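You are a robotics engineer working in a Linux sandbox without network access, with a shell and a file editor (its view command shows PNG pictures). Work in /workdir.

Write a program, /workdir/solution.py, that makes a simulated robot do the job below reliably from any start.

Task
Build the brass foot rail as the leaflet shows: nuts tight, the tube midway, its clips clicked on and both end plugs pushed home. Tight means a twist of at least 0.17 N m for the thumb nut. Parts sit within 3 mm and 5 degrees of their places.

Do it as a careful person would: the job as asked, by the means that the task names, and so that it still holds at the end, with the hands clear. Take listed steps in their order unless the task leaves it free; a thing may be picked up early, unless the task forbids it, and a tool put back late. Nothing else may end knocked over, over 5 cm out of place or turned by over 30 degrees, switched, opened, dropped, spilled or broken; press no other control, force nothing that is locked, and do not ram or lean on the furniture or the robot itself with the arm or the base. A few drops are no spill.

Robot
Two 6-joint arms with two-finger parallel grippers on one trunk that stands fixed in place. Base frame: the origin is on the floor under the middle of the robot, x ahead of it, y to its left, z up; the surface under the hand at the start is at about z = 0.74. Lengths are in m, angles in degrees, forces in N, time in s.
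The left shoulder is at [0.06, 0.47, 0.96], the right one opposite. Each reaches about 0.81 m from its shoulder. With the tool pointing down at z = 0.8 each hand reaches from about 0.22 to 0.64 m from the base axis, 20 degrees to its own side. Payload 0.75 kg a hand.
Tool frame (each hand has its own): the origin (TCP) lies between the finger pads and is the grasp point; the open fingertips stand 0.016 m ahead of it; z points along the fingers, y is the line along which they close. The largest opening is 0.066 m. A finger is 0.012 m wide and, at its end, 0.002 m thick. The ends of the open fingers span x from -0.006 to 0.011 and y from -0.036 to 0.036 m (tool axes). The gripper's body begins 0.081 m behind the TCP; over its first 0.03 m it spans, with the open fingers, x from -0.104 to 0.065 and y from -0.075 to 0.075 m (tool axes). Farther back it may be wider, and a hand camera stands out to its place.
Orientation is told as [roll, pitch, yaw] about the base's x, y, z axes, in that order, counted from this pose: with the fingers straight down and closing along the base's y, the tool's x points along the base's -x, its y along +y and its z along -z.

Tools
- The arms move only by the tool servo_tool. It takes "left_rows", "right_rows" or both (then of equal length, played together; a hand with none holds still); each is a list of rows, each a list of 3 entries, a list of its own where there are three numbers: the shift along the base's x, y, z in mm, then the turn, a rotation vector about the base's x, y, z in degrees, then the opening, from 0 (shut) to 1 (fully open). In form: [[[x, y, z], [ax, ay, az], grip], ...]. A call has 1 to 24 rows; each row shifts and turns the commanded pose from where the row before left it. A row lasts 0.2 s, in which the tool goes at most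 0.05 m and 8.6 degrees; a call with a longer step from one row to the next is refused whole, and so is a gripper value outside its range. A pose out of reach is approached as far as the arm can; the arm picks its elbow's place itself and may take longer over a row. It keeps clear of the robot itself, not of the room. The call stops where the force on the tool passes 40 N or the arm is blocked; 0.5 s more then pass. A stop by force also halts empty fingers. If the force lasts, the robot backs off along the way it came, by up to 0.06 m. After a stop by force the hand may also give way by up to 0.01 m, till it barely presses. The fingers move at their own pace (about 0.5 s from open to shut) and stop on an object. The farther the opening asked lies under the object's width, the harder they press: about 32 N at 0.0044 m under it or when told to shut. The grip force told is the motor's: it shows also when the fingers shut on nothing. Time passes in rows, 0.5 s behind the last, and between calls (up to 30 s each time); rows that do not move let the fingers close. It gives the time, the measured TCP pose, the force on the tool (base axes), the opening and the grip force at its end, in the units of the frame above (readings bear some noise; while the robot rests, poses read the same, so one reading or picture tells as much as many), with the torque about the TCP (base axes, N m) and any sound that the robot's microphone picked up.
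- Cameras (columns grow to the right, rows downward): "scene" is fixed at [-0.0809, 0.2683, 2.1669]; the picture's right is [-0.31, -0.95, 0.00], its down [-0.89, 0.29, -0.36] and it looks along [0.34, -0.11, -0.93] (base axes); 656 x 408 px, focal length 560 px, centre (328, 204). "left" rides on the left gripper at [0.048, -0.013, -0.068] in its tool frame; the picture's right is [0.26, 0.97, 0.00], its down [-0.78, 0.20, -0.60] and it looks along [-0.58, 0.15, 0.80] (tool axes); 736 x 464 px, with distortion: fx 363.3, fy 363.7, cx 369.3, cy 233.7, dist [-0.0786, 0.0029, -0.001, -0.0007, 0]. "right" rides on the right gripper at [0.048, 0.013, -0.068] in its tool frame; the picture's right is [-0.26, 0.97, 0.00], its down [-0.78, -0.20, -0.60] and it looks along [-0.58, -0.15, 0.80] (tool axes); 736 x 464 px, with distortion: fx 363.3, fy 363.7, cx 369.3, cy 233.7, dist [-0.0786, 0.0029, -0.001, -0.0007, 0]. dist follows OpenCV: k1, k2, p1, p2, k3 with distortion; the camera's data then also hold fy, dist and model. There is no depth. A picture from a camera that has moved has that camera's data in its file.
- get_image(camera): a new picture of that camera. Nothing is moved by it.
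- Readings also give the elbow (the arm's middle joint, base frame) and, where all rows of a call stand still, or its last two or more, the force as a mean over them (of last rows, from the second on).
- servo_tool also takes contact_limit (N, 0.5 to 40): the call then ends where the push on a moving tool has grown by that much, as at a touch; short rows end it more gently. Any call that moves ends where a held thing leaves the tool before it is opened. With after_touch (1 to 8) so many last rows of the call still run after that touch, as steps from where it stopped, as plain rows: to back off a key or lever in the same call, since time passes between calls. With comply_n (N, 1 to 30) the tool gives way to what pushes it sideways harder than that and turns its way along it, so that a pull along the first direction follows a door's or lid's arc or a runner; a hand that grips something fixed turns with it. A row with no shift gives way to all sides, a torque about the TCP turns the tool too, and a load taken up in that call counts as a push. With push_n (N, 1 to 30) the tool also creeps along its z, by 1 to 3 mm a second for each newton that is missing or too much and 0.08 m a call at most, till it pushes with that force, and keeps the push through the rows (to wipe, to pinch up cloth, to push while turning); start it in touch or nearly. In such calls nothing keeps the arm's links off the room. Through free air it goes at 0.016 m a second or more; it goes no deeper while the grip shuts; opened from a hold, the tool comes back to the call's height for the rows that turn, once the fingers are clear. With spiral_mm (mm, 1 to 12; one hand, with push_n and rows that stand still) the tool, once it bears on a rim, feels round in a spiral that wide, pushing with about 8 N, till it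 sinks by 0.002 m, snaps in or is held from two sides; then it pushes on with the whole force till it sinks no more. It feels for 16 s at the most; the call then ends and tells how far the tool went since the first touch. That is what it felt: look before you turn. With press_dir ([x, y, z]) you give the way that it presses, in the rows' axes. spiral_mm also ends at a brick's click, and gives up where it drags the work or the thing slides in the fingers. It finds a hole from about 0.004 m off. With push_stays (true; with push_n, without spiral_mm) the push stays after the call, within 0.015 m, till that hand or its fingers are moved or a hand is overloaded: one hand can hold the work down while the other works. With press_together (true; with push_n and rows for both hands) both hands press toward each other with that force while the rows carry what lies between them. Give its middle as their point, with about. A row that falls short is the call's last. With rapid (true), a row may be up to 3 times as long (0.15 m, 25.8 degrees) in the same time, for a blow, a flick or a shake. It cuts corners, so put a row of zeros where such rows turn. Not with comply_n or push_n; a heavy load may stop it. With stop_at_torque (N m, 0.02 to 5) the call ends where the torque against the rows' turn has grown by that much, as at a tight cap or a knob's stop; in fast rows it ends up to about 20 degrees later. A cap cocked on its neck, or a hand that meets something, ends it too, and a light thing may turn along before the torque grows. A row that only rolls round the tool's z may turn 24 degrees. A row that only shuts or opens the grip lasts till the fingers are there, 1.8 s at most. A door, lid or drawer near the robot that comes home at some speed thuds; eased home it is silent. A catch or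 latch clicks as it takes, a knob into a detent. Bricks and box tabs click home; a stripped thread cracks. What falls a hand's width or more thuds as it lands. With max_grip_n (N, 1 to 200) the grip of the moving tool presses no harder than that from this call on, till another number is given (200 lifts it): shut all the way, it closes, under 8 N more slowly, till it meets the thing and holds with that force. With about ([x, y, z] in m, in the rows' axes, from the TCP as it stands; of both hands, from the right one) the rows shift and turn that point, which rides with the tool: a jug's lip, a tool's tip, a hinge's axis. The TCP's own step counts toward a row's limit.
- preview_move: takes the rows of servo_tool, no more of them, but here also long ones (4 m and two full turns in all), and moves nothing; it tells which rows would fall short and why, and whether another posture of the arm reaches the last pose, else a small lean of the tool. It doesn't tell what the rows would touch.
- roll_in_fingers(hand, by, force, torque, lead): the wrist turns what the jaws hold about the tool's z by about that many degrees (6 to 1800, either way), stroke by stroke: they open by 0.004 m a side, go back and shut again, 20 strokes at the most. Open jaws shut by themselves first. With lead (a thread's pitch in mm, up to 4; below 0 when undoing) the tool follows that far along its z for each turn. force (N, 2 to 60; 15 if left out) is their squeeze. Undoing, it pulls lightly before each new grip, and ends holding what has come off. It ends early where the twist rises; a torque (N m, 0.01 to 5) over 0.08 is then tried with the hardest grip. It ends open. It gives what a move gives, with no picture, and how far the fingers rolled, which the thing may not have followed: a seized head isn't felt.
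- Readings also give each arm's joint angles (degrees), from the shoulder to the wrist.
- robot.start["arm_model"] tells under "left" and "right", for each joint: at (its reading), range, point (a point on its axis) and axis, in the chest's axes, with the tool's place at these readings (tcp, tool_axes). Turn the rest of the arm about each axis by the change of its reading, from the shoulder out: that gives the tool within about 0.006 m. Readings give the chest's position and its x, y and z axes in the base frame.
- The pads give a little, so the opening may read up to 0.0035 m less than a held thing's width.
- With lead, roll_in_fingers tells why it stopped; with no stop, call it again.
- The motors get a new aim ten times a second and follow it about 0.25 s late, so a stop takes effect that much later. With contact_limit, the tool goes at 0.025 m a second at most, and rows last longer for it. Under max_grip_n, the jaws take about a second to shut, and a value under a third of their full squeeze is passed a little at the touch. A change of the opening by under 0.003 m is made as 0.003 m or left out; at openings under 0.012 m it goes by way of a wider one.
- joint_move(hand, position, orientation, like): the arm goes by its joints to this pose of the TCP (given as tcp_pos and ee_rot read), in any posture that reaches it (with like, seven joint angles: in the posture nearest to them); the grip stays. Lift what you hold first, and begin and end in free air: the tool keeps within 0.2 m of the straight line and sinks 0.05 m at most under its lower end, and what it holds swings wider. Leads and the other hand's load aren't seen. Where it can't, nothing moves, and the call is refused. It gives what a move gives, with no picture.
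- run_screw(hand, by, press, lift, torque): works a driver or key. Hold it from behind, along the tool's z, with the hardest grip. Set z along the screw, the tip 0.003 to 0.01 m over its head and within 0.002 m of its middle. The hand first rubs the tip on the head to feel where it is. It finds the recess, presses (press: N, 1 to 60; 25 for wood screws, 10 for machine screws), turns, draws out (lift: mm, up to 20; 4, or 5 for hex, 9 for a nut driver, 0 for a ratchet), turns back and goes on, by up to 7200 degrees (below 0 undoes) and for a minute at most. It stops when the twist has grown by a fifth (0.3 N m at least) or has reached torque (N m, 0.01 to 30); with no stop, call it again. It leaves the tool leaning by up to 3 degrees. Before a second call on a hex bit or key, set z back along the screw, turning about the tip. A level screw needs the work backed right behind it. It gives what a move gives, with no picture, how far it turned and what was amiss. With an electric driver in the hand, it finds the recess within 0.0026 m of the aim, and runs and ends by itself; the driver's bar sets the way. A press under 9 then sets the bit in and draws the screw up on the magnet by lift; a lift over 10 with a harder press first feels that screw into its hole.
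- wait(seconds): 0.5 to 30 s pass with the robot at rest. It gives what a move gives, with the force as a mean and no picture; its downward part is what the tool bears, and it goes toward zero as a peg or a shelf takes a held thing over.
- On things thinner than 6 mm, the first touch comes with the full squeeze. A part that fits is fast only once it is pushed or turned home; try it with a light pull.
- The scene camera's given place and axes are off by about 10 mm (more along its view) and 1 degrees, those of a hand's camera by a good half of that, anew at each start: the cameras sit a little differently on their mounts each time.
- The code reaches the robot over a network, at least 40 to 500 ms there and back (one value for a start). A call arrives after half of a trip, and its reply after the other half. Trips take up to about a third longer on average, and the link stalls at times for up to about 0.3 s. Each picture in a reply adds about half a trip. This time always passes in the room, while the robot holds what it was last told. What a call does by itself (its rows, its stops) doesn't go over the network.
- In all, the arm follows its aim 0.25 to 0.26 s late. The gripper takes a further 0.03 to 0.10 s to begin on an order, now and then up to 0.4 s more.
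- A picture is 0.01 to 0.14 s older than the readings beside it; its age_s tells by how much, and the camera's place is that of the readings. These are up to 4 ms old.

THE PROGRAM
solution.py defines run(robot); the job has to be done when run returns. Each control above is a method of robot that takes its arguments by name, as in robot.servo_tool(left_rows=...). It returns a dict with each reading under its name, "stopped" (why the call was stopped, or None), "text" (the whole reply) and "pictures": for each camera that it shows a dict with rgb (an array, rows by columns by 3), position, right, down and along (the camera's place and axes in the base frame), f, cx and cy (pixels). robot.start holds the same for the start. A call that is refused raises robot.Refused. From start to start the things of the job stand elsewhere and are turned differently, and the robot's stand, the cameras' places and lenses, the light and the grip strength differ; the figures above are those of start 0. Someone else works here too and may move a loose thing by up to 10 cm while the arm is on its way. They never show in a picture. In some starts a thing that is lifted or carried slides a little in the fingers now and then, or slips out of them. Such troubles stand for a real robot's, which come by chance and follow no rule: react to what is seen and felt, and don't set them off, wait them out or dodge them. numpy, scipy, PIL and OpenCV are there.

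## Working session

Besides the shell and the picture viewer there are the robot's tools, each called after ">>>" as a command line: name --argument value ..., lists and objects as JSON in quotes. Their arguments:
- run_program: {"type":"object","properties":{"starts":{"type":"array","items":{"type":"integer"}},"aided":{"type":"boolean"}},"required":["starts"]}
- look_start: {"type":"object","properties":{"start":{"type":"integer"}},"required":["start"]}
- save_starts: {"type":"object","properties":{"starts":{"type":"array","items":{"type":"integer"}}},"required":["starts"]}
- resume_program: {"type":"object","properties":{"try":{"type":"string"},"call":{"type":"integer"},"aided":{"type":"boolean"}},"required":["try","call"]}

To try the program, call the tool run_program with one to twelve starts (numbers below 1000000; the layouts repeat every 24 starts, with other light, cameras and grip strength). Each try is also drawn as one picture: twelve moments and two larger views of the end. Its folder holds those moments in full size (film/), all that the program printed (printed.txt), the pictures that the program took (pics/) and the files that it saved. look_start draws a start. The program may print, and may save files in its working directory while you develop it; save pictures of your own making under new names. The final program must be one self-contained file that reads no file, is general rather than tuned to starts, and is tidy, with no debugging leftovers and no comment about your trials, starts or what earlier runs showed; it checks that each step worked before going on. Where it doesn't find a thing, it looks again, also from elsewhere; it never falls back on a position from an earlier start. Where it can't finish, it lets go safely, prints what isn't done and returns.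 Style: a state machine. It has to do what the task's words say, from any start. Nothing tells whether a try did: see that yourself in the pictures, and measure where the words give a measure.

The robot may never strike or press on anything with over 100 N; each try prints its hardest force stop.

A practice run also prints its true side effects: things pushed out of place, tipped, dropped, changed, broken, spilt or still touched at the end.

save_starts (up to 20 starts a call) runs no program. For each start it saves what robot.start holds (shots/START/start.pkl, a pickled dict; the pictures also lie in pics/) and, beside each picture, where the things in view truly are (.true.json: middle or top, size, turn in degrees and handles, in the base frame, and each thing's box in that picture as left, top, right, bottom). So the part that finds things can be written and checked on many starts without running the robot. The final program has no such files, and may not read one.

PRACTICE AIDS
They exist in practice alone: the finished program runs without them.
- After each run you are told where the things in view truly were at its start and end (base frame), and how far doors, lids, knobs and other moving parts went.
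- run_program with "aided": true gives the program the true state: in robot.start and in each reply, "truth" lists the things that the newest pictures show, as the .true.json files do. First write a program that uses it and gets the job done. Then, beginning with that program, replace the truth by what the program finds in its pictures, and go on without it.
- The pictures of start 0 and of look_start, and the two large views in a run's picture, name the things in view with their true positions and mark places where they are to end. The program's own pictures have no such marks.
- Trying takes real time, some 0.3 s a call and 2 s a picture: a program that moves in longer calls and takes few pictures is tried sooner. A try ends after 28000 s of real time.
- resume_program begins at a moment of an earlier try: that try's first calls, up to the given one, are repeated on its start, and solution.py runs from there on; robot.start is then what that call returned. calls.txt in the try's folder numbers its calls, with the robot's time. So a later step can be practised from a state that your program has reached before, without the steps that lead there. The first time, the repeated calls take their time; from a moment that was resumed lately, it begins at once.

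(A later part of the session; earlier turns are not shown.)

```bash
cd /workdir; cat src/55_plan.py
```

```text
# ---------------------------------------------------------------- choosing grasps

class Hold:
    """A way to hold a part: the pads' place on it, the line of closing, and the tool's lean about that line."""

    def __init__(self, point, closing, width, lean, cost=0.0, beyond=0.0):
        R = np.c_[np.cross(closing, -EZ), closing, -EZ] @ turn(EY * lean * DEG)
        self.tool = pose(np.array(point) * MM - R @ (PAD + EZ * beyond * MM), R)
        self.lean, self.width = lean, width * MM
        self.opening = min(self.width + 0.016, Arm.OPENING)
        self.cost = cost + min((lean / 45) ** 2, 2)


def holds_for(kind, upright=True):
    leans = [0] + [s * a for a in (12, 24, 33, 40, 46, 51) + (() if upright else (60, 75, 90, 105, 120, 135)) for s in BOTH]
    spots = {"block": [((x, 0, 10), EY, 50, abs(x) / 40, 0) for x in (0, 20, -20, 40, -40)],
             "bracket": [((0, 0, 30.5), EX, 23.6, 0, 0)],
             "clip": [((0, 0, 14), EY, 56, 0, 0), ((0, 0, 9.7), EX, 23.6, 0.5, 23.7)],
             "plug": [((0, 0, 31), EY, 38, 0, 0)],
             "nut": [((0, 0, 8.5), EY, 21.6, 0, 0)]}[kind]
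    return [Hold(point, closing, width, lean, cost, beyond) for point, closing, width, cost, beyond in spots for lean in leans]


def likenesses(kind):
    """The turns that leave a part looking as it was."""
    return [pose(R=turn(EZ * a * DEG)) for a in range(0, 360, 15 if kind in ROUND else 180)]


def backed(T, distance):
    return shifted(T, -T[:3, 2] * distance)


def crowding(room, poses, width, least=2 * MM, least_body=0.0):
    """A cost for the hand's nearness to things at these poses; infinite if it would touch."""
    fingers = min(room.finger_gap(T, width, table=False) for T in poses)
    body = min(room.body_gap(T) for T in poses)
    if fingers < least or body < least_body:
        return np.inf
    return 2 * max(1 - fingers / 0.008, 0) + max(1 - body / 0.012, 0)


def best_reach(arm, room, kind, T_part, hold, out=EZ * 0.04, opening=None, planning=True):
    """The cheapest tool pose, and its cost, by which an arm holds a part at this pose and draws it out."""
    options, opening = [], opening or hold.opening
    margins = (2 * MM, 0.0) if planning else (0.0, -3 * MM)
    for like in likenesses(kind):
        T = T_part @ like @ hold.tool
        cost = strain(arm, T, planning)
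        if cost < np.inf and carry(T, FINGER_SKIN + FINGER_SIDE * opening / 2)[:, 2].min() > TABLE_Z - 3 * MM + margins[0]:
            options.append((cost + 0.3 * sum(strain(arm, near, planning) for near in (shifted(T, out), backed(T, 0.055))), T))
    best = np.inf, None
    for cost, T in sorted(options, key=lambda option: option[0]):
        if cost >= best[0]:
            break
        cost += crowding(room, [T], opening, *margins)
        if cost < best[0]:
            cost += crowding(room, [backed(T, 0.012), backed(T, 0.025), backed(T, 0.05), shifted(T, out / 2)], opening, *margins) / 2
            best = min(best, (cost, T), key=lambda option: option[0])
    return best


class Place:
    """Where a part belongs. It goes in against its own z, meets its seat `clear` from home, and is let go `short` of it.

    It counts as in its seat up to `most` from home.
    """

    def __init__(self, rig, kind, home, clear=0.0, short=0.0, most=2.5 * MM, host=None):
        self.rig, self.kind, self.home, self.host = rig, kind, home, host
        self.clear, self.short, self.most = clear, short, most
        self.part, self.finished, self.tries, self.turns = None, False, 0, 0.0

    @property
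    def base(self):
        """What the part sits on, if that is there; else the board."""
        return self.host.part if self.host and self.host.part else self.rig.board

    def at(self, out=0.0):
        """The part's pose that far from home."""
        base = self.base.T if self.base is self.rig.board else self.base.T @ inv(self.host.home)
        return base @ self.home @ pose(EZ * out)

    @property
    def axis(self):
        return self.at()[:3, 2]

    def reach(self, arm, room, hold, planning=True):
        return best_reach(arm, room, self.kind, self.at(self.short), hold, self.axis * (self.clear - self.short + 0.024),
                          self.opening(hold), planning)

    def opening(self, hold):
        return min(hold.opening, hold.width + (0.007 if self.kind == "nut" else 0.013))

    def miss(self, part):
        """How far a part is from home, along the place's axes, and by what angle it is off."""
        T = inv(self.at()) @ part.T
        return T[:3, 3], angle_between(T[:3, 2], EZ) if self.kind in ROUND else norm(turn_of(T[:3, :3]))


def lay_out(rig):
    """The places of all parts, in the leaflet's order."""
    blocks = [Place(rig, "block", pose((s * PAIR_X, 0, BLOCK_Z)), STUD_TOP - BLOCK_Z) for s in BOTH]
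    brackets = [Place(rig, "bracket", pose((s * PAIR_X, 0, BRACKET_Z)), STUD_TOP - BRACKET_Z) for s in BOTH]
    nuts = [Place(rig, "nut", pose((x, 0, PLATE_Z)), STUD_TOP - PLATE_Z, THREAD_Z - PLATE_Z + MM, 12 * MM) for x in STUD_X]
    tube = Place(rig, "tube", pose((0, 0, AXIS_Z - TUBE_RADIUS)))
    clips = [Place(rig, "clip", pose((s * PAIR_X, 0, AXIS_Z - CLIP_AXIS)), CLIP_AXIS, 4 * MM, 8 * MM, bracket)
             for s, bracket in zip(BOTH, brackets)]
    plugs = [Place(rig, "plug", pose((s * (TUBE_HALF - SPIGOT), 0, AXIS_Z), turn(EY * s * np.pi / 2)),
                   SPIGOT, 7 * MM, 23 * MM, tube) for s in BOTH]
    return blocks + brackets + nuts + [tube] + clips + plugs


class Leg:
    """One carry: the part, the arm, its hold, the tool's pose at the grasp, and where it is put down, if not fitted."""

    def __init__(self, cost, part, arm, hold, grasp=None, rest=None):
        self.cost, self.part, self.arm, self.hold, self.grasp, self.rest = cost, part, arm, hold, grasp, rest


def hold_cost(rig, arm, hold):
    """A hold grows dearer with each setback that it has met."""
    return hold.cost + 0.7 * rig.failed.count((arm, hold.lean, hold.width))


def cheapest(legs, count=1):
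    return sorted((leg for leg in legs if leg.cost < np.inf), key=lambda leg: leg.cost)[:count]


def grasps_of(rig, part, room, T_part=None, arms=None):
    """All ways to pick a part up, the cheapest first."""
    T_part, legs = part.T if T_part is None else T_part, []
    for arm, hold in itertools.product(arms or rig.arms, holds_for(part.kind, T_part[2, 2] > 0.9)):
        cost, T = best_reach(arm, room, part.kind, T_part, hold)
        legs.append(Leg(cost + hold_cost(rig, arm, hold), part, arm, hold, T))
    return cheapest(legs, len(legs))


def plan_leg(rig, place):
    """The next carry that brings some loose part toward a place, or None."""
    grasps = [leg for part in rig.loose(place.kind) for leg in grasps_of(rig, part, rig.room(part))]
    endings = {}

    def ending(arm, hold):
        key = arm, hold.tool.tobytes()
        if key not in endings:
            endings[key] = place.reach(arm, rig.room(), hold)[0] + hold_cost(rig, arm, hold)
        return endings[key]

    legs = cheapest(Leg(leg.cost + ending(leg.arm, leg.hold), leg.part, leg.arm, leg.hold, leg.grasp) for leg in grasps)
    if not legs or legs[0].cost > 6:
        takers = cheapest((Leg(ending(arm, hold), None, arm, hold) for arm in rig.arms for hold in holds_for(place.kind)), 60)
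        for part in rig.loose(place.kind):
            legs += plan_relay(rig, [leg for leg in grasps if leg.part is part], takers, rig.room(part), 0.0115)
    return (cheapest(legs) or [None])[0]


def plan_relay(rig, grasps, takers, later_room, margin):
    """The best carry, if any, that puts a part down where one of the takers can pick it up."""
    grasps = [leg for leg in grasps if abs(leg.hold.lean) < 55]
    if not grasps or not takers:
        return []
    part, relays = grasps[0].part, []
    room = rig.room(part)

    def least(legs, room, rest):
        best = np.inf, None
        for leg in legs:
            if leg.cost < best[0]:
                best = min(best, (leg.cost + best_reach(leg.arm, room, part.kind, rest, leg.hold)[0], leg), key=lambda pair: pair[0])
        return best

    for rest in resting_places(rig, part, [room, later_room], margin, grasps[0].arm, takers[0].arm):
        cost, leg = least(grasps, room, rest)
        if leg is not None:
            relays += cheapest([Leg(3 + cost + least(takers, later_room, rest)[0], part, leg.arm, leg.hold, leg.grasp, rest)])
        if len(relays) >= 15:
            break
    return cheapest(relays)


def surely_table(rig, point):
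    """Whether a point is well within the table top that surrounds the clamped board."""
    return bool((np.abs(point - rig.board.p)[:2] < (0.265, 0.52)).all())


def footprint(part):
    return thin_out(part.shape.hull * [1, 1, 0], 4 * MM) + EZ * 0.012


def resting_places(rig, part, rooms, margin, giver, taker):
    """Free poses on the table or the board's middle, those first that both arms reach best."""
    spots = [np.array([x, y, TABLE_Z]) for x in rig.board.p[0] + np.arange(-0.26, 0.1, 0.0125) for y in np.arange(-0.48, 0.49, 0.03)]
    spots = [spot for spot in spots if surely_table(rig, spot)] + [carry(rig.board.T, (0, y, BOARD_TOP)) for y in (-0.02, 0.02)]

    def awkwardness(spot):
        far = [norm((spot - arm.linkage.shoulder)[:2]) for arm in (giver, taker)]
        return sum(((d - 0.45) / 0.15) ** 2 for d in far) + 0.2 * norm(spot - part.p)

    points, count = footprint(part), 0
    for spot in sorted(spots, key=awkwardness):
        for yaw in (0,) if part.kind in ROUND else range(0, 180, 30):
            rest = flat_pose(*spot, yaw * DEG)
            if all(room.gap_to(carry(rest, points), table=False) > margin for room in rooms):
                count += 1
                yield rest
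        if count > 250:
            return


def room_for(rig, places, part):
    """The room as it may be at a part's turn, when the places up to those of its kind are filled."""
    earlier = list(itertools.takewhile(lambda place: place.kind != part.kind, places))
    room = rig.room(part, *[other for place in earlier for other in rig.loose(place.kind)])
    room.bodies += [(SHAPES[place.kind], inv(place.at())) for place in places if place in earlier or place.kind == part.kind]
    return room


# ---------------------------------------------------------------- drawing parts nearer

FINGERTIP = np.array([[-1, 0, 16], [9, 0, 16]]) * MM
HOLES = {"nut": [(0, 0, 0.012)], "block": [(s * 0.05, 0, 0.0181) for s in BOTH], "bracket": [(s * 0.05, 0, 0.0047) for s in BOTH]}


class Drag:
    """Drawing a part over the table by the shut fingertips' corner, set in one of its holes."""

    def __init__(self, cost, part, arm, hole, poses, end):
        self.cost, self.part, self.arm, self.hole, self.poses, self.end = cost, part, arm, hole, poses, end


def best_hook(arm, room, point, stances, easiest=30):
    """Of some (swing, lean, flip) in degrees, the cheapest to set the fingertips' corner in a hole: cost, pose, stance."""
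    bearing, best = np.arctan2(*(point - arm.linkage.shoulder)[1::-1]), (np.inf, None, None)
    for stance in stances:
        swing, lean, flip = np.array(stance) * DEG
        R = turn(EZ * (bearing + swing)) @ turn(-EY * lean) @ turn(EZ * flip) @ TOOL_DOWN
        corners = FINGERTIP @ R.T
        T = pose(point - EZ * 1.5 * MM - corners[corners[:, 2].argmin()], R)
        cost = strain(arm, T) + 0.3 * strain(arm, backed(T, 0.055)) + 0.2 * abs(lean - easiest * DEG) + 0.1 * abs(swing)
        if cost < best[0]:
            best = min(best, (cost + crowding(room, [T], 0, 0.5 * MM), T, stance), key=lambda hook: hook[0])
    return best


def trailed(T, hole, step):
    """A part's pose after its hole is drawn on by a small step; the rest of it trails behind."""
    point = carry(T, hole)
    swing = np.cross(unit((point - T[:3, 3]) * [1, 1, 0]), step) / 0.08 * (hole[0] != 0)
    return pose(point + step, turn(swing)) @ pose(-point) @ T


def plan_drag(rig, part):
    """The best way to draw an upright part to where it can be picked up, or None."""
    room, points, drags = rig.room(part), footprint(part), []
    least_gap = min(room.gap_to(carry(part.T, points), False) - 2 * MM, 4 * MM)
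    changes = np.array(list(itertools.product((0, -5, 5), (0, -3, 3), (0,))))
    for arm, hole in itertools.product(rig.arms, HOLES.get(part.kind, ()) if part.T[2, 2] > 0.9 else ()):
        first = best_hook(arm, room, carry(part.T, hole), itertools.product(range(-60, 61, 10), range(18, 50, 3), (0, 180)))
        for heading in yaw_of(rig.board.T) + np.arange(0, 360, 15) * DEG if first[0] < np.inf else ():
            T, hooks, step = part.T, [first], turn(EZ * heading) @ EX * 0.01
            for count in range(1, 24):
                T = trailed(T, hole, step)
                if room.gap_to(carry(T, points), False) < least_gap or not surely_table(rig, T[:3, 3]):
                    break
                hooks.append(best_hook(arm, room, carry(T, hole), hooks[-1][2] + changes))
                cost = max(hook[0] for hook in hooks) + 0.1 * count
                if cost >= min([drag.cost for drag in drags] + [np.inf]):
                    break
                if count % 2 == 0:
                    drags += [Drag(cost + leg.cost, part, arm, hole, [hook[1] for hook in hooks], T)
                              for leg in grasps_of(rig, part, room, T, [arm])[:1]]
    return (cheapest(drags) or [None])[0]


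def plan_clearing(rig, places):
    """A carry or a drag that brings a part out of where the rail would stand in the way of picking it up."""
    blocked = []
    for part in rig.loose():
        if part.kind != "tube":
            later = room_for(rig, places, part)
            cost = min([leg.cost for leg in grasps_of(rig, part, later)] + [np.inf])
            if cost > 4:
                grasps = grasps_of(rig, part, rig.room(part))
                blocked.append((grasps[0].cost if grasps else np.inf, cost, part, grasps, later))
    for now, cost, part, grasps, later in sorted(blocked, key=lambda entry: entry[0]):
        drag = plan_drag(rig, part) if now > 5.5 else None
        if drag is not None and drag.cost < now + 2:
            return drag
        if now < cost - 1:
            takers = [Leg(hold.cost, None, grasps[0].arm, hold) for hold in holds_for(part.kind)]
            for leg in plan_relay(rig, grasps, cheapest(takers, 15), later, 0.029):
                return leg
    return None
```

```bash
cd /workdir; cat src/60_carry.py src/70_nuts.py
```

```text
# ---------------------------------------------------------------- picking up, putting down and fitting

def approach(rig, arm, part, T, opening):
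    """Brings the hand before a loose part and looks again; gives the motion by which the part lies otherwise than thought."""
    before = part.T
    park(rig, rig.other(arm))
    rig.travel({arm: backed(T, 0.055)}, opening)
    rig.last_seen = part.p
    part.loosen([4, 4, 0, 0, 0, 0 if part.kind in ROUND else 5])
    share = observe(rig, rig.picture(arm)).get(part, 0)
    log('  approach', part.kind, arm.name, round(share, 2), gap(before, part.T) / U)
    if share < 0.3:
        if part in rig.parts:
            rig.forget(part)
        raise Trouble(f"the {part.kind} is not where it was")
    motion = part.T @ inv(before)
    if strain(arm, motion @ T, planning=False) + crowding(rig.room(part), [motion @ T], opening, -0.5 * MM, -4 * MM) == np.inf:
        raise Trouble(f"the hand has no room at the {part.kind}")
    return motion


def grasp(rig, leg):
    arm, hold, part = leg.arm, leg.hold, leg.part
    T = approach(rig, arm, part, leg.grasp, hold.opening) @ leg.grasp
    rig.glide(arm, backed(T, 0.022))
    rig.settle({arm: backed(T, 0.022)}, (1.5, 1.5, 2.5), tries=3)
    rig.glide(arm, shifted(T, EZ * 0.5 * MM))
    rig.settle({arm: shifted(T, EZ * 0.5 * MM)}, (1, 1, 1), tries=4)
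    log('  at', gap(T, arm.T) / U)
    rig.set_grip(0, arm)
    log('  width', arm.width, gap(T, arm.T) / U)
    if abs(arm.width + 0.0015 - hold.width) > 0.005:
        rig.set_grip(hold.opening, arm)
        part.loosen([5, 5, 0, 0, 0, 0 if part.kind in ROUND else 8])
        raise Trouble(f"the fingers missed the {part.kind}")
    local = inv(T) @ part.T
    local[[0, 2], 3] = (inv(arm.T) @ part.T)[[0, 2], 3]
    part.put(local, [1.2, 0.5, 1.2, 1.5, 2.5, 1.0], arm)
    arm.held, arm.hold, arm.weight = part, hold, WEIGHT[part.kind]
    rig.glide(arm, arm.true_at(rig.raised(arm, arm.q, 0.045, max(0.585, arm.linkage.stretch(arm.T)))), rest=2)
    check_hold(rig, arm)


def see_hold(rig, picture, references=()):
    """Measures how the part sits in the fingers, and how the hand stands to some fitted things; tells whether it could."""
    arm = picture.camera.parent
    part = arm.held
    for spread in ([1.5, 0.2, 1.5, 0.7, 3, 0.7], [7, 0.5, 7, 2, 15, 2]):
        part.loosen(spread)
        before = part.local
        shares = rig.measure(picture, [part, *references], 0.25)
        log('  hold', [(p.kind, round(s, 2)) for p, s in shares.items()], gap(before, part.local) / U, 'width', arm.width)
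        if shares[part] > 0.3:
            arm.hold.tool = inv(part.local)
            return True
    return False


def check_hold(rig, arm, references=()):
    if not see_hold(rig, rig.picture(arm), references):
        raise Trouble(f"the {arm.held.kind} can't be made out in the fingers")


def tool_for(arm, T_part):
    """The tool's pose that gives the held part this pose."""
    return T_part @ inv(arm.held.local)


def turn_frame(arm, T_part, T_tool):
    """Takes that likeness of the held part for its frame which has pose T_part when the tool is at T_tool."""
    part = arm.held
    if T_tool is None:
        raise Trouble(f"the {part.kind} is not held so that it can be set in place")
    part.base = part.base @ min(likenesses(part.kind), key=lambda like: norm(gap(T_tool @ part.local @ like, T_part)[3:]))
    arm.hold.tool = inv(part.local)


def release(rig, arm, opening, T_part, spread, parent=None):
    """Opens the fingers and draws the hand back from the part, which is taken to lie at T_part."""
    part, arm.held, arm.weight = arm.held, None, 0.0
    part.put(T_part if parent is None else inv(parent.T) @ T_part, spread, parent)
    rig.last_seen = part.p
    rig.set_grip(opening, arm)
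    rig.glide(arm, backed(arm.T, 0.055), rest=2)


def put_down(rig, arm, rest):
    part = arm.held
    turn_frame(arm, rest, best_reach(arm, rig.room(), part.kind, rest, arm.hold, planning=False)[1])
    rig.travel({arm: shifted(tool_for(arm, rest), EZ * 0.03)})
    picture = rig.picture(arm)
    if see_hold(rig, picture):
        observe(rig, picture)
    else:
        rig.dropped.add(part.kind)
    if rig.room().gap_to(carry(rest, footprint(part)), table=False) < 2 * MM:
        raise Trouble(f"the spot for the {part.kind} is not free")
    rig.glide(arm, shifted(tool_for(arm, rest), EZ * 0.008))
    arm.weight = 0.0
    rig.glide(arm, tool_for(arm, rest), push=-1.5 * EZ, speed=0.15)
    log('  put down', gap(rest, part.T) / U)
    part.merit = 0.3
    release(rig, arm, arm.hold.opening, flat_pose(*part.p[:2], rest[2, 3], yaw_of(part.T)),
            [3, 3, 0.1, 0.05, 0.05, 0 if part.kind in ROUND else 3])


def put_aside(rig, arm):
    """Sets a held part down on a free spot."""
    part, room = arm.held, rig.room()
    rests = [(best_reach(arm, room, part.kind, rest, arm.hold)[0], rest)
             for rest in itertools.islice(resting_places(rig, part, [room], 0.02, arm, arm), 60)]
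    cost, rest = min(rests, key=lambda option: option[0], default=(np.inf, None))
    if cost == np.inf:
        raise Trouble(f"there is no spot for the {part.kind}")
    put_down(rig, arm, rest)


def let_go(rig):
    """Lowers what the hands hold onto whatever is below, opens them and draws them back."""
    arms = [arm for arm in rig.arms if arm.held is not None]
    part, room = arms[0].held, rig.room()
    points = carry(part.T, part.shape.hull)
    fall = next(d for d in np.arange(0, 1, 2 * MM) if room.gap_to(points - EZ * d) < MM
                or min(room.arm_gap(arm, arm.joints_for(shifted(arm.T, -EZ * d)), arm.width, None) for arm in arms) < MM)
    rig.glide_all({arm: shifted(arm.T, -EZ * fall) for arm in arms}, speed=0.2, may_stop=True)
    rig.lose(part)
    rig.set_grip(arms[0].hold.opening, *arms)
    rig.glide_all({arm: backed(arm.T, 0.055) for arm in arms})


def draw_nearer(rig, drag):
    arm, part = drag.arm, drag.part
    hole = carry(part.T, drag.hole)
    shift = carry(approach(rig, arm, part, drag.poses[0], 0), hole) - hole
    poses = [shifted(T, shift) for T in drag.poses]
    rig.glide(arm, shifted(poses[0], EZ * 0.006))
    rig.settle({arm: shifted(poses[0], EZ * 0.006)}, (0.8, 0.8, 1.5), FINGERTIP.mean(0))
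    rig.glide(arm, poses[0], push=-2 * EZ, speed=0.15)
    log('  hooked', gap(poses[0], arm.T) / U)
    rig.play(rig.lines({arm: poses[1:]}, pushes={arm: -2.5 * EZ}, rest=1), 0.12)
    log('  drawn', gap(poses[-1], arm.T) / U)
    part.put(shifted(drag.end, shift), [8, 8, 0.1, 0.05, 0.05, 0 if part.kind in ROUND else 10])
    rig.last_seen = part.p
    rig.dropped.add(part.kind)
    rig.glide(arm, shifted(arm.T, EZ * 0.012), rest=0)
    rig.glide(arm, backed(arm.T, 0.06), rest=2)
    observe(rig, rig.picture(arm))


def line_up(rig, arm, place, out):
    """Holds the part that far before its place, and looks at both."""
    T = tool_for(arm, place.at(out))
    if strain(arm, T, planning=False) == np.inf:
        raise Trouble(f"the {place.kind} has turned too far in the fingers")
    (rig.glide(arm, T, rest=2) if norm(arm.p - T[:3, 3]) < 0.025 else rig.travel({arm: T}))
    if place.kind == "plug":
        place.host.part.loosen([1.5, 0, 0, 0, 0, 0])
    check_hold(rig, arm, rig.fitted_near(place.at()[:3, 3]))


def fit(rig, arm, place):
    """Threads the held part onto its studs or into its seat and lets it go there."""
    part = arm.held
    turn_frame(arm, place.at(), place.reach(arm, rig.room(), arm.hold, planning=False)[1])
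    line_up(rig, arm, place, place.clear + 0.024)
    entered = max(place.clear - 0.008, place.short)
    slack, veer = 0.6 + 0.9 * np.abs(place.axis), np.zeros(3)
    for x, y in ((0, 0), (0, 0), (0, 1), (0, -1), (1, 0), (-1, 0), (1, 1), (-1, -1), (1, -1), (-1, 1)):
        line_up(rig, arm, place, place.clear + 0.007)

        def tool_at(out):
            return tool_for(arm, place.at(out) @ pose(np.array([x, y, 0]) * 1.1 * MM - veer))

        ok = rig.settle({arm: tool_at(place.clear + 0.003)}, slack, part.local[:3, 3])
        log('  settled', ok, gap(place.at(), part.T) / U)
        rig.glide(arm, tool_at(entered), push=0 * EZ, speed=0.15, rest=2)
        log('  entered', gap(place.at(), part.T) / U)
        check_hold(rig, arm, rig.fitted_near(place.at()[:3, 3]))
        miss, angle = place.miss(part)
        log('  miss', miss / MM, angle / DEG, 'want', entered / MM)
        if miss[2] < (entered + place.clear) / 2 and norm(miss[:2]) < 3 * MM and angle < 5 * DEG:
            break
        veer = np.clip(miss * [0.3, 0.3, 0], -1.3 * MM, 1.3 * MM)
    else:
        rig.glide(arm, shifted(arm.T, place.axis * 0.03))
        raise Trouble(f"the {place.kind} does not go into its place")
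    if place.kind != "plug":
        arm.weight = 0.0
    if entered > place.short:
        rig.glide(arm, tool_at(place.short), push=-place.axis * (place.kind != "plug"), speed=0.2, rest=2)
        log('  home', gap(place.at(), part.T) / U)
    place.part, place.tries, place.turns = part, 0, 0.0
    release(rig, arm, place.opening(arm.hold), place.at(place.short), [0.6, 0.6, 0.6, 0.3, 0.3, 0.3], place.base)
    check_place(rig, arm, place)


def see_seat(rig, picture, place):
    """Measures a fitted part; tells whether the picture shows it in its seat."""
    part = place.part
    part.loosen(np.r_[0.3 + 2.5 * np.abs(place.home[:3, 2]), [0.3] * 3])
    shares = rig.measure(picture, rig.fitted_near(part.p), 0.25)
    miss, angle = place.miss(part)
    play = 1 + max(miss[2], 0) / 0.01
    log('  check', place.kind, [(p.kind, round(s, 2)) for p, s in shares.items()], miss / MM, angle / DEG)
    return shares[part] > 0.25 and miss[2] < place.most and norm(miss[:2]) < 3 * MM * play and angle < 5 * DEG * play


def check_place(rig, arm, place):
    """Gives how far a fitted part is from home. One that no view shows in its seat counts as loose again."""
    part, stand = place.part, arm.T
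    picture = rig.picture(arm)
    if see_seat(rig, picture, place):
        return place.miss(part)[0][2]
    views = [view_of(rig, arm, *part.p[:2], distance, swing, part.p[2])
             for distance, swing in ((0.18, 0), (0.2, 50), (0.2, -50), (0.27, 20), (0.3, -20))]
    for view in [view for view in views if view is not None][:2]:
        rig.travel({arm: view})
        picture = rig.picture(arm)
        if see_seat(rig, picture, place):
            rig.travel({arm: stand})
            return place.miss(part)[0][2]
    place.part, place.finished, rig.last_seen = None, False, part.p
    rig.dropped.add(place.kind)
    part.put(part.T, [3, 3, 4, 4, 4, 4])
    if rig.measure(picture, [part], 0.3)[part] < 0.3:
        rig.forget(part)
    raise Trouble(f"the {place.kind} is not in its place")




# ---------------------------------------------------------------- turning the nuts

STROKE_OPENING, PITCH = 27.5 * MM, 1 * MM


class Stroke:
    """A clockwise turn of the hand about a stud, from one bearing to another."""

    def __init__(self, cost, arm, hold, first, last):
        self.cost, self.arm, self.hold, self.first, self.last = cost, arm, hold, first, last

    def poses(self, seat):
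        count = 2 + int((self.last - self.first) / (16 * DEG))
        return [seat @ pose(R=turn(-EZ * a)) @ self.hold.tool for a in np.linspace(self.first, self.last, count)]


def plan_stroke(rig, nut, seat):
    """The longest stroke, with room to spare, that an arm can make round a nut on its seat."""
    room, step = rig.room(nut), 3 * DEG
    best = Stroke(np.inf, None, None, 0, 0)
    for lean in sorted(range(-60, 61, 6), key=abs):
        if best.cost < 1 + (lean / 40) ** 2:
            break
        hold = Hold((0, 0, 9.2 + min(abs(lean), 30) / 15), EY, 21.6, lean)
        poses = [seat @ pose(R=turn(-EZ * i * step)) @ hold.tool for i in range(120)]
        for arm in rig.arms:
            costs, rolls = np.array([strain(arm, T) for T in poses]) / 2, np.zeros(120)
            for i in np.flatnonzero(costs < np.inf):
                upper = carry(poses[i], (FINGER_SKIN + FINGER_SIDE * STROKE_OPENING / 2)[FINGER_SKIN[:, 2] < 0])
                spare = min(room.gap_to(upper), room.body_gap(poses[i]) + 0.004)
                costs[i] += max(1 - spare / 0.004, 0) ** 2 * 4 if spare > -0.003 else np.inf
                rolls[i] = arm.joints_for(poses[i])[5]
            costs[np.abs(rolls - np.roll(rolls, 1)) > 4] = np.inf
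            for count in range(4, 56):
                spans = costs[(np.arange(120)[:, None] + np.arange(count + 1)) % 120]
                total = 50 / count + 0.5 * (spans.mean(1) + spans.max(1)) + (lean / 40) ** 2
                if total.min() < best.cost:
                    best = Stroke(total.min(), arm, hold, total.argmin() * step, (total.argmin() + count) * step)
    if best.arm is None:
        raise Trouble("no hand has room to turn the nut")
    return best


def straddle(rig, arm, T):
    """Sets the slightly open fingers down on both sides of a nut."""
    for _ in range(3):
        rig.glide(arm, backed(T, 0.014))
        rig.settle({arm: backed(T, 0.014)}, (1, 1, 2), tries=4)
        rig.glide(arm, T, push=0 * EZ, speed=0.2, rest=2)
        log('  straddle', gap(T, arm.T) / U)
        if norm(arm.p - T[:3, 3]) < 5 * MM:
            return
    raise Trouble("the fingers don't go down round the nut")


def turn_nut(rig, arm, poses, limit, fast):
    """Grips the nut and turns it through the poses; gives the angle, and whether the twist reached its limit."""
    rig.settle({arm: poses[0]}, (1.2, 1.2, 1.2), tries=3)
    start = arm.T
    course = [(arm.command, 0)] + rig.lines({arm: poses[1:]}, 0, {arm: -EZ}, rest=1, pace=17 * DEG)[arm][1:]
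    stopped = rig.play({arm: course}, 1.0 if fast else 0.25, True, rapid=fast, stop_at_torque=limit)
    angle, width = norm(gap(start, arm.T)[3:]), arm.width
    log('    stroke', round(angle / DEG), 'of', round(norm(gap(poses[0], poses[-1])[3:]) / DEG), limit, 'from', gap(poses[0], start)[:3] / MM, 'w', width,
        'M', arm.torque, 'end', (carry(arm.T, PAD) - carry(poses[0], PAD)) / MM)
    if not 0.016 < width < 0.026 or stopped and "torque" not in stopped:
        rig.set_grip(STROKE_OPENING, arm)
        raise Trouble("the fingers lost the nut")
    return angle, bool(stopped)


def turn_back(rig, arm, poses):
    """Opens the fingers a little and goes back to the first of the poses."""
    opening = [(arm.command_for(arm.joints_for(poses[-1])), STROKE_OPENING)] * 2
    back = rig.lines({arm: poses[-2::-1]}, STROKE_OPENING, rest=1, pace=17 * DEG)[arm]
    rig.play({arm: opening + back}, rapid=True)


def work_nut(rig, stroke, place, limits, fast):
    """Looks at a nut, then makes a stroke for each limit of the twist; gives its height and whether a limit was reached."""
    arm = stroke.arm

    def left():
        return max(THREAD_Z - PLATE_Z - place.turns * PITCH, 0)

    rig.travel({arm: backed(stroke.poses(place.at())[0], 0.045)}, STROKE_OPENING)
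    place.part.put(shifted(place.home, EZ * left()), [0.5, 0.5, 0, 0.2, 0.2, 0], rig.board)
    height = check_place(rig, arm, place)
    log('  height', round(height / MM, 1), 'turns', round(place.turns, 2), truth_near(rig, 'nut', place.part.p))
    straddle(rig, arm, stroke.poses(place.at(left() / 3))[0])
    for limit in limits:
        poses = stroke.poses(place.at(left() / 3))[:None if fast else 5]
        angle, firm = turn_nut(rig, arm, poses, limit, fast)
        place.turns += angle / (2 * np.pi)
        if firm:
            rig.set_grip(STROKE_OPENING, arm)
            break
        turn_back(rig, arm, poses)
    rig.glide(arm, backed(arm.T, 0.03), push=0 * EZ, rest=0)
    return height, firm


def tighten_nut(rig, place):
    """Runs a nut down its stud, then pulls it on till it stands well over the twist that is asked for."""
    stroke = plan_stroke(rig, place.part, place.at())
    log('stroke', stroke.arm.name, stroke.hold.lean, round(stroke.first / DEG), round(stroke.last / DEG), round(stroke.cost, 1))
    park(rig, rig.other(stroke.arm))
    strokes = 1 + int(3.6 * 2 * np.pi / (stroke.last - stroke.first))
    for _ in range(5):
        if work_nut(rig, stroke, place, [0.2] * strokes, True)[1] or place.turns > 7:
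            height, firm = work_nut(rig, stroke, place, (0.3, 0.28, 0.24, 0.2), False)
            down, slipping = height < 3.5 * MM, place.turns > 10
            if firm and (down or place.turns > 5) or down and slipping:
                return
    raise Trouble("the nut does not come tight")
```

```bash
cd /workdir; cat src/80_tube.py src/90_job.py
```

```text
# ---------------------------------------------------------------- the tube, its clips and its plugs

def tube_holds(rig, tube, seat):
    """For each arm, the best hold near its end of the tube, both where it lies and on its seat."""
    room, holds = rig.room(tube), {}
    for arm in rig.arms:
        best = np.inf, None
        for x, roll, lean in itertools.product((188, 200, 172), range(0, 51, 10), (0, 10, 20, 30, 40)):
            hold = Hold((arm.side * x, 0, 0), -arm.side * EY, 38, -lean, (roll / 45) ** 2 + abs(x - 188) / 15, -4)
            hold.tool = pose(EZ * TUBE_RADIUS, turn(-EX * roll * DEG)) @ hold.tool
            poses = [T @ hold.tool for T in (tube.T, seat)]
            cost = hold.cost + sum(strain(arm, T) + strain(arm, shifted(T, EZ * 0.035)) + 0.3 * strain(arm, backed(T, 0.055)) for T in poses)
            if cost < best[0]:
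                cost += crowding(room, poses + [backed(T, 0.025) for T in poses], hold.opening)
                best = min(best, (cost, hold), key=lambda option: option[0])
        if best[1] is None:
            raise Trouble("a hand can't get at the tube")
        holds[arm] = best[1]
        log('  tube hold', arm.name, round(best[0], 1), best[1].lean, best[1].tool[:3, 3] / MM, best[1].tool[:3, 2])
    return holds


def grasp_tube(rig, tube, seat):
    if tube.T[:3, 0] @ seat[:3, 0] < 0:
        tube.base = tube.base @ pose(R=turn(EZ * np.pi))
    holds = tube_holds(rig, tube, seat)

    def poses(back):
        return {arm: backed(tube.T @ hold.tool, back) for arm, hold in holds.items()}

    rig.travel(poses(0.055), Arm.OPENING - 0.008)
    tube.loosen([3, 3, 0.5, 0, 0, 0.5])
    before = tube.T
    shares = [observe(rig, rig.picture(arm)).get(tube, 0) for arm in rig.arms]
    log('  tube seen', shares, gap(before, tube.T) / U)
    if min(shares) < 0.25:
        if tube in rig.parts:
            rig.forget(tube)
        raise Trouble("the tube is not where it was")
    if norm(gap(before, tube.T)[:3]) > 0.01:
        raise Trouble("the tube lies otherwise than thought")
    rig.glide_all(poses(0.03))
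    rig.settle(poses(0.03), (1.5, 1.5, 2.5), tries=3)
    rig.glide_all(poses(0))
    rig.settle(poses(0), (1, 1, 1.2), tries=3)
    rig.set_grip(0, *rig.arms)
    log('  width', [arm.width for arm in rig.arms], [gap(T, arm.T) / U for arm, T in poses(0).items()])
    if any(abs(arm.width + 0.0015 - 2 * TUBE_RADIUS) > 0.005 for arm in rig.arms):
        rig.set_grip(holds[rig.left].opening, *rig.arms)
        raise Trouble("the fingers missed the tube")
    for arm, hold in holds.items():
        hold.tool = inv(tube.T) @ arm.T
        arm.held, arm.hold, arm.weight = tube, hold, WEIGHT["tube"] / 2


def move_tube(rig, way, push=None, speed=0.4):
    """Carries the tube in both hands through some poses."""
    tube, pushes = rig.left.held, None if push is None else dict.fromkeys(rig.arms, push)
    way = [between(A, B, share) for A, B in zip([tube.T] + way, way)
           for share in np.linspace(0, 1, 2 + int(norm(gap(A, B)[3:]) / 0.1))[1:]]
    try:
        rig.play(rig.lines({arm: [T @ arm.hold.tool for T in way] for arm in rig.arms}, pushes=pushes, rest=2), speed)
    finally:
        if tube in rig.parts:
            misses = [arm.p - (way[-1] @ arm.hold.tool)[:3, 3] for arm in rig.arms]
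            tube.put(shifted(way[-1], np.mean(misses, 0)), [2, 2, 2, 0.3, 0.3, 0.3])


def lay_tube(rig, place):
    tube = rig.loose("tube")[0]
    grasp_tube(rig, tube, place.at())
    over = place.at(0.036)
    move_tube(rig, [shifted(tube.T, EZ * (over[2, 3] - tube.p[2])), over])
    for out in (0.024, 0.01):
        tube.loosen([2, 3, 2, 0.3, 0, 0.3])
        shares = [rig.measure(rig.picture(arm), [tube] + rig.fitted_near(arm.p)) for arm in rig.arms]
        log('  tube over', [[(p.kind, round(s, 2)) for p, s in share.items()] for share in shares], gap(place.at(), tube.T) / U)
        for arm in rig.arms:
            arm.hold.tool = inv(tube.T) @ arm.T
        move_tube(rig, [place.at(out)])
        if norm(place.miss(tube)[0][:2]) < 2.5 * MM:
            break
    for arm in rig.arms:
        arm.weight = 0.0
    move_tube(rig, [place.at()], -EZ, 0.2)
    log('  tube down', gap(place.at(), tube.T) / U)
    place.part, rig.left.held, rig.right.held = tube, None, None
    tube.put(place.home, [2, 0.5, 0.5, 0, 0.1, 0.1], rig.board)
    rig.set_grip(rig.left.hold.opening, *rig.arms)
    rig.glide_all({arm: backed(arm.T, 0.055) for arm in rig.arms}, rest=2)
    check_tube(rig, place)


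def check_tube(rig, place):
    """Measures the tube in its saddles by both cameras; gives how far it lies off midway."""
    tube = place.part
    tube.loosen([4, 0.3, 0.5, 0, 0.1, 0.1])
    shares = [rig.measure(rig.picture(arm), rig.fitted_near(arm.p, 0.15))[tube] for arm in rig.arms]
    miss, angle = place.miss(tube)
    log('  check tube', shares, miss / MM, angle / DEG, truth_near(rig, 'tube', tube.p))
    if max(shares) < 0.25 or norm(miss[1:]) > 3 * MM or abs(miss[0]) > 0.03:
        place.part, place.finished = None, False
        rig.forget(tube)
        raise Trouble("the tube is not in its saddles")
    return miss[0]


def press_clip(rig, place):
    """Presses a clip down by the shut fingertips till it clicks."""
    clip, room = place.part, rig.room(place.part)
    stances = list(itertools.product(range(-30, 31, 10), range(9, 50, 3), (0, 180)))
    hooks = {arm: best_hook(arm, room, carry(place.at(MM), EZ * CLIP_TOP), stances, 0) for arm in rig.arms}
    arm = min(hooks, key=lambda arm: hooks[arm][0])
    if hooks[arm][1] is None:
        raise Trouble("no hand can press the clip")
    relation = inv(place.at()) @ hooks[arm][1]
    park(rig, rig.other(arm))
    rig.travel({arm: backed(hooks[arm][1], 0.05)}, 0)
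    out = check_place(rig, arm, place)
    T, clicks = place.at() @ relation, rig.clicks
    rig.glide(arm, shifted(T, EZ * (out + 0.005)))
    rig.settle({arm: shifted(T, EZ * (out + 0.005))}, (1, 1, 2), FINGERTIP.mean(0), tries=4)
    for force in (2, 8, 12, 16, 20, 24, 28):
        stopped = rig.glide(arm, T, push=-EZ * force, speed=0.25, rest=2, may_stop=True)
        log('  press', hooks[arm][2], force, gap(T, arm.T) / U, arm.force, 'offset', norm(gap(arm.linkage.forward(arm.command), arm.linkage.forward(arm.q))[:3]))
        if stopped or rig.clicks > clicks or norm(gap(T, arm.T)[:3]) > 0.012:
            break
    rig.glide(arm, shifted(T, EZ * 0.01), push=0 * EZ)
    rig.glide(arm, backed(arm.T, 0.045), push=0 * EZ)
    rig.anchor(arm)
    check_place(rig, arm, place)


def plug_pushers(rig, plugs):
    """For each arm, its plug's place and the pose, in that place's frame, of the shut fingertips on the plug's cap."""
    room, pushers = rig.room(plugs[0].base, *[place.part for place in plugs]), {}
    for arm, place in zip((rig.right, rig.left), plugs):
        holds = [Hold((0, 0, PLUG_HEIGHT / MM), EY, 0, lean, abs(lean) / 20, 8.3) for lean in (0, 8, -8, 16, -16, 24, -24)]
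        options = [(best_reach(arm, room, "plug", place.at(), hold, place.axis * 0.02, MM), hold.cost) for hold in holds]
        (_, T), _ = min(options, key=lambda option: option[0][0] + option[1])
        if T is None:
            raise Trouble("a hand can't get at its end plug")
        pushers[arm] = place, inv(place.at()) @ T
    return pushers


def press_plugs(rig, tube_place, plugs):
    """Presses both plugs home against each other, then slides the tube midway between the fingertips."""
    pushers = plug_pushers(rig, plugs)

    def poses(out=0.0):
        return {arm: place.at(out) @ relation for arm, (place, relation) in pushers.items()}

    def pushes(force):
        return {arm: -place.axis * force for arm, (place, _) in pushers.items()}

    def off_midway():
        return np.mean([arm.p - T[:3, 3] for arm, T in poses().items()], 0) @ along + tube_place.miss(tube_place.part)[0][0]

    along = rig.board.T[:3, 0]
    rig.travel(poses(0.045), 0)
    tube_place.part.loosen([2, 0, 0, 0, 0, 0])
    out = max([check_place(rig, arm, place) for arm, (place, _) in pushers.items()])
    rig.glide_all(poses(max(out, 0) + 0.005))
    rig.settle(poses(max(out, 0) + 0.005), (1, 2, 1), FINGERTIP.mean(0), tries=4)
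    goals = {arm: shifted(T, -along * tube_place.miss(tube_place.part)[0][0]) for arm, T in poses().items()}
    for force in (3, 8, 13, 18, 24):
        commands = {arm: arm.command_for(arm.q, 0, push) for arm, push in pushes(force).items()}
        if max(norm(gap(arm.linkage.forward(q), arm.linkage.forward(arm.q))[:3]) for arm, q in commands.items()) > 0.05:
            break
        stopped = rig.glide_all(goals, pushes=pushes(force), speed=0.25, rest=2, may_stop=True)
        log('  press', force, [gap(T, arm.T)[:3] / MM for arm, T in goals.items()], [arm.force for arm in goals])
        if stopped or max(norm(np.cross(arm.p - T[:3, 3], along)) for arm, T in goals.items()) > 0.01:
            break
    extra = 0.0
    for _ in range(7):
        rig.glide_all({arm: shifted(T, along * extra) for arm, T in goals.items()}, pushes=pushes(4), speed=0.2, rest=2)
        log('  shift', extra / MM, off_midway() / MM)
        if abs(off_midway()) < 0.6 * MM:
            break
        extra = np.clip(extra - off_midway(), -0.02, 0.02)
    tube_place.part.base = shifted(tube_place.part.base, EX * (off_midway() - tube_place.miss(tube_place.part)[0][0]))
    rig.glide_all(poses(0.03), pushes=pushes(0), speed=0.3)
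    for arm, (place, _) in pushers.items():
        place.part.put(inv(place.base.T) @ place.at(), [1, 0.3, 0.3, 0.3, 0.3, 0.3], place.base)
        arm.adrift = True


def view_ends(rig, place):
    """Points both cameras down at the tube's ends."""
    ends = {arm: carry(place.at(), (arm.side * (TUBE_HALF - 0.03), 0, TUBE_RADIUS)) for arm in rig.arms}
    views = {arm: view_of(rig, arm, x, y, 0.19, 0, z) for arm, (x, y, z) in ends.items()}
    rig.travel({arm: view_of(rig, arm, *ends[arm][:2], 0.3) if T is None else T for arm, T in views.items()}, Arm.OPENING)


# ---------------------------------------------------------------- the job

class Job:
    """The state machine: each state is a method that gives the name of the next one."""

    def __init__(self, robot):
        self.rig, self.places, self.place, self.leg = Rig(robot), [], None, None
        self.clearings, self.setbacks, self.most_done = 0, 0, 0

    def places_of(self, kind):
        return [place for place in self.places if place.kind == kind]

    def find_board(self):
        rig = self.rig
        calibrate_cameras(rig)
        for _ in range(3):
            found = find_from_above(rig, [kind for kind in ("board", "tube", "leaflet")
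                                          if not any(body.kind == kind for body in rig.parts + rig.obstacles)])
            if {"board", "tube", "leaflet"} <= {body.kind for body in rig.parts + rig.obstacles}:
                break
            park(rig, *rig.arms)
        if rig.board is None:
            raise Trouble("the board can't be seen")
        survey(rig)
        for tube in rig.loose("tube"):
            rig.obstacles.append(Part(rig.model, "tube rests"))
            rig.obstacles[-1].put(flat_pose(*tube.p[:2], TABLE_Z, yaw_of(tube.T)), [0] * 6)
        self.places = lay_out(rig)
        return "find_parts"

    def find_parts(self):
        rig = self.rig
        if "tube" in missing(rig):
            park(rig, *rig.arms)
            find_from_above(rig, ["tube"])
        search(rig, 20 * np.sin(self.setbacks))
        return "clear"

    def clear(self):
        move = plan_clearing(self.rig, self.places) if self.clearings < 16 else None
        if move is None:
            return "choose"
        self.clearings += 1
        log('clearing', type(move).__name__, move.part.kind, move.part.p, move.arm.name, round(move.cost, 1))
        if isinstance(move, Drag):
            draw_nearer(self.rig, move)
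            return "find_parts"
        self.leg = move
        grasp(self.rig, move)
        put_down(self.rig, move.arm, move.rest)
        return "clear"

    def clips_on(self):
        return sum(place.finished for place in self.places_of("clip"))

    def choose(self):
        if self.clips_on() > self.rig.clicks:
            for place in self.places_of("clip"):
                place.finished, place.tries = False, 0
        self.leg = None
        for place in self.places:
            self.place = place
            if place.part is None:
                return "lay" if place.kind == "tube" else "fetch"
            if place.kind in ("nut", "clip") and not place.finished and place.tries < 3:
                return "tighten" if place.kind == "nut" else "snap"
        return "leave" if all(place.finished for place in self.places_of("plug")) else "press"

    def fetch(self):
        rig, place = self.rig, self.place
        self.leg = leg = plan_leg(rig, place)
        if leg is None:
            raise Trouble(f"no {place.kind} can be picked up")
        log('leg', place.kind, leg.part.p, leg.arm.name, leg.hold.lean, round(leg.hold.width * 1e3), round(leg.cost, 1), None if leg.rest is None else leg.rest[:3, 3])
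        grasp(rig, leg)
        if leg.rest is None:
            return "insert"
        put_down(rig, leg.arm, leg.rest)
        return "fetch"

    def insert(self):
        fit(self.rig, next(arm for arm in self.rig.arms if arm.held), self.place)
        self.place.finished = self.place.kind in ("block", "bracket")
        return "choose"

    def tighten(self):
        self.place.tries += 1
        tighten_nut(self.rig, self.place)
        self.place.finished = True
        return "choose"

    def snap(self):
        self.place.tries += 1
        press_clip(self.rig, self.place)
        if self.rig.clicks <= self.clips_on():
            raise Trouble("the clip did not click")
        self.place.finished = True
        return "choose"

    def lay(self):
        if not self.rig.loose("tube"):
            raise Trouble("the tube can't be seen")
        lay_tube(self.rig, self.place)
        return "choose"

    def press(self):
        press_plugs(self.rig, self.places_of("tube")[0], self.places_of("plug"))
        return "inspect"

    def inspect(self):
        rig, tube, plugs = self.rig, self.places_of("tube")[0], self.places_of("plug")
        view_ends(rig, tube)
        off = check_tube(rig, tube)
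        seams = [check_place(rig, arm, place) for arm, place in zip((rig.right, rig.left), plugs)]
        tube.finished = abs(off) < 1.5 * MM
        for place in plugs:
            place.finished = tube.finished and max(seams) < 1.5 * MM
        if not plugs[0].finished:
            raise Trouble("the tube is not midway, or a plug is not home")
        return "choose"

    def recover(self):
        free_hands(self.rig, self.setbacks % 3 > 0)
        return "find_parts" if self.places else "find_board"

    def leave(self):
        free_hands(self.rig, False)
        park(self.rig, *self.rig.arms)
        return None

    def step(self, state):
        """Runs one state; after too many setbacks with no gain the job is given up."""
        done = sum((place.part is not None) + place.finished for place in self.places)
        if done > self.most_done:
            self.most_done, self.setbacks = done, 0
        try:
            return getattr(self, state)()
        except (Trouble, self.rig.robot.Refused) as trouble:
            print(f"{state}: {trouble}")
            if self.leg is not None:
                self.rig.failed.append((self.leg.arm, self.leg.hold.lean, self.leg.hold.width))
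            self.leg, self.setbacks = None, self.setbacks + 1
            return "recover" if self.setbacks < 9 else "leave" if self.setbacks < 12 else None

    def report(self):
        left = [place.kind for place in self.places if not place.finished] if self.places else list(KIT)
        print("not done: " + ", ".join(left) if left else "the foot rail is built")


def free_hands(rig, with_choice):
    """Draws the hands back from whatever they are at, and sets down what they hold: on a chosen spot, or just below."""
    for arm in rig.arms:
        if arm.held is None:
            if rig.room().finger_gap(arm.T, arm.width) < 0.015:
                rig.glide(arm, backed(arm.T, 0.05), push=0 * EZ)
        elif with_choice and arm.held.kind != "tube":
            rig.glide(arm, shifted(arm.T, EZ * 0.02), push=0 * EZ)
            put_aside(rig, arm)
        else:
            let_go(rig)


def run(robot):
    job, state = Job(robot), "find_board"
    while state:
        state = job.step(state)
    job.report()
```

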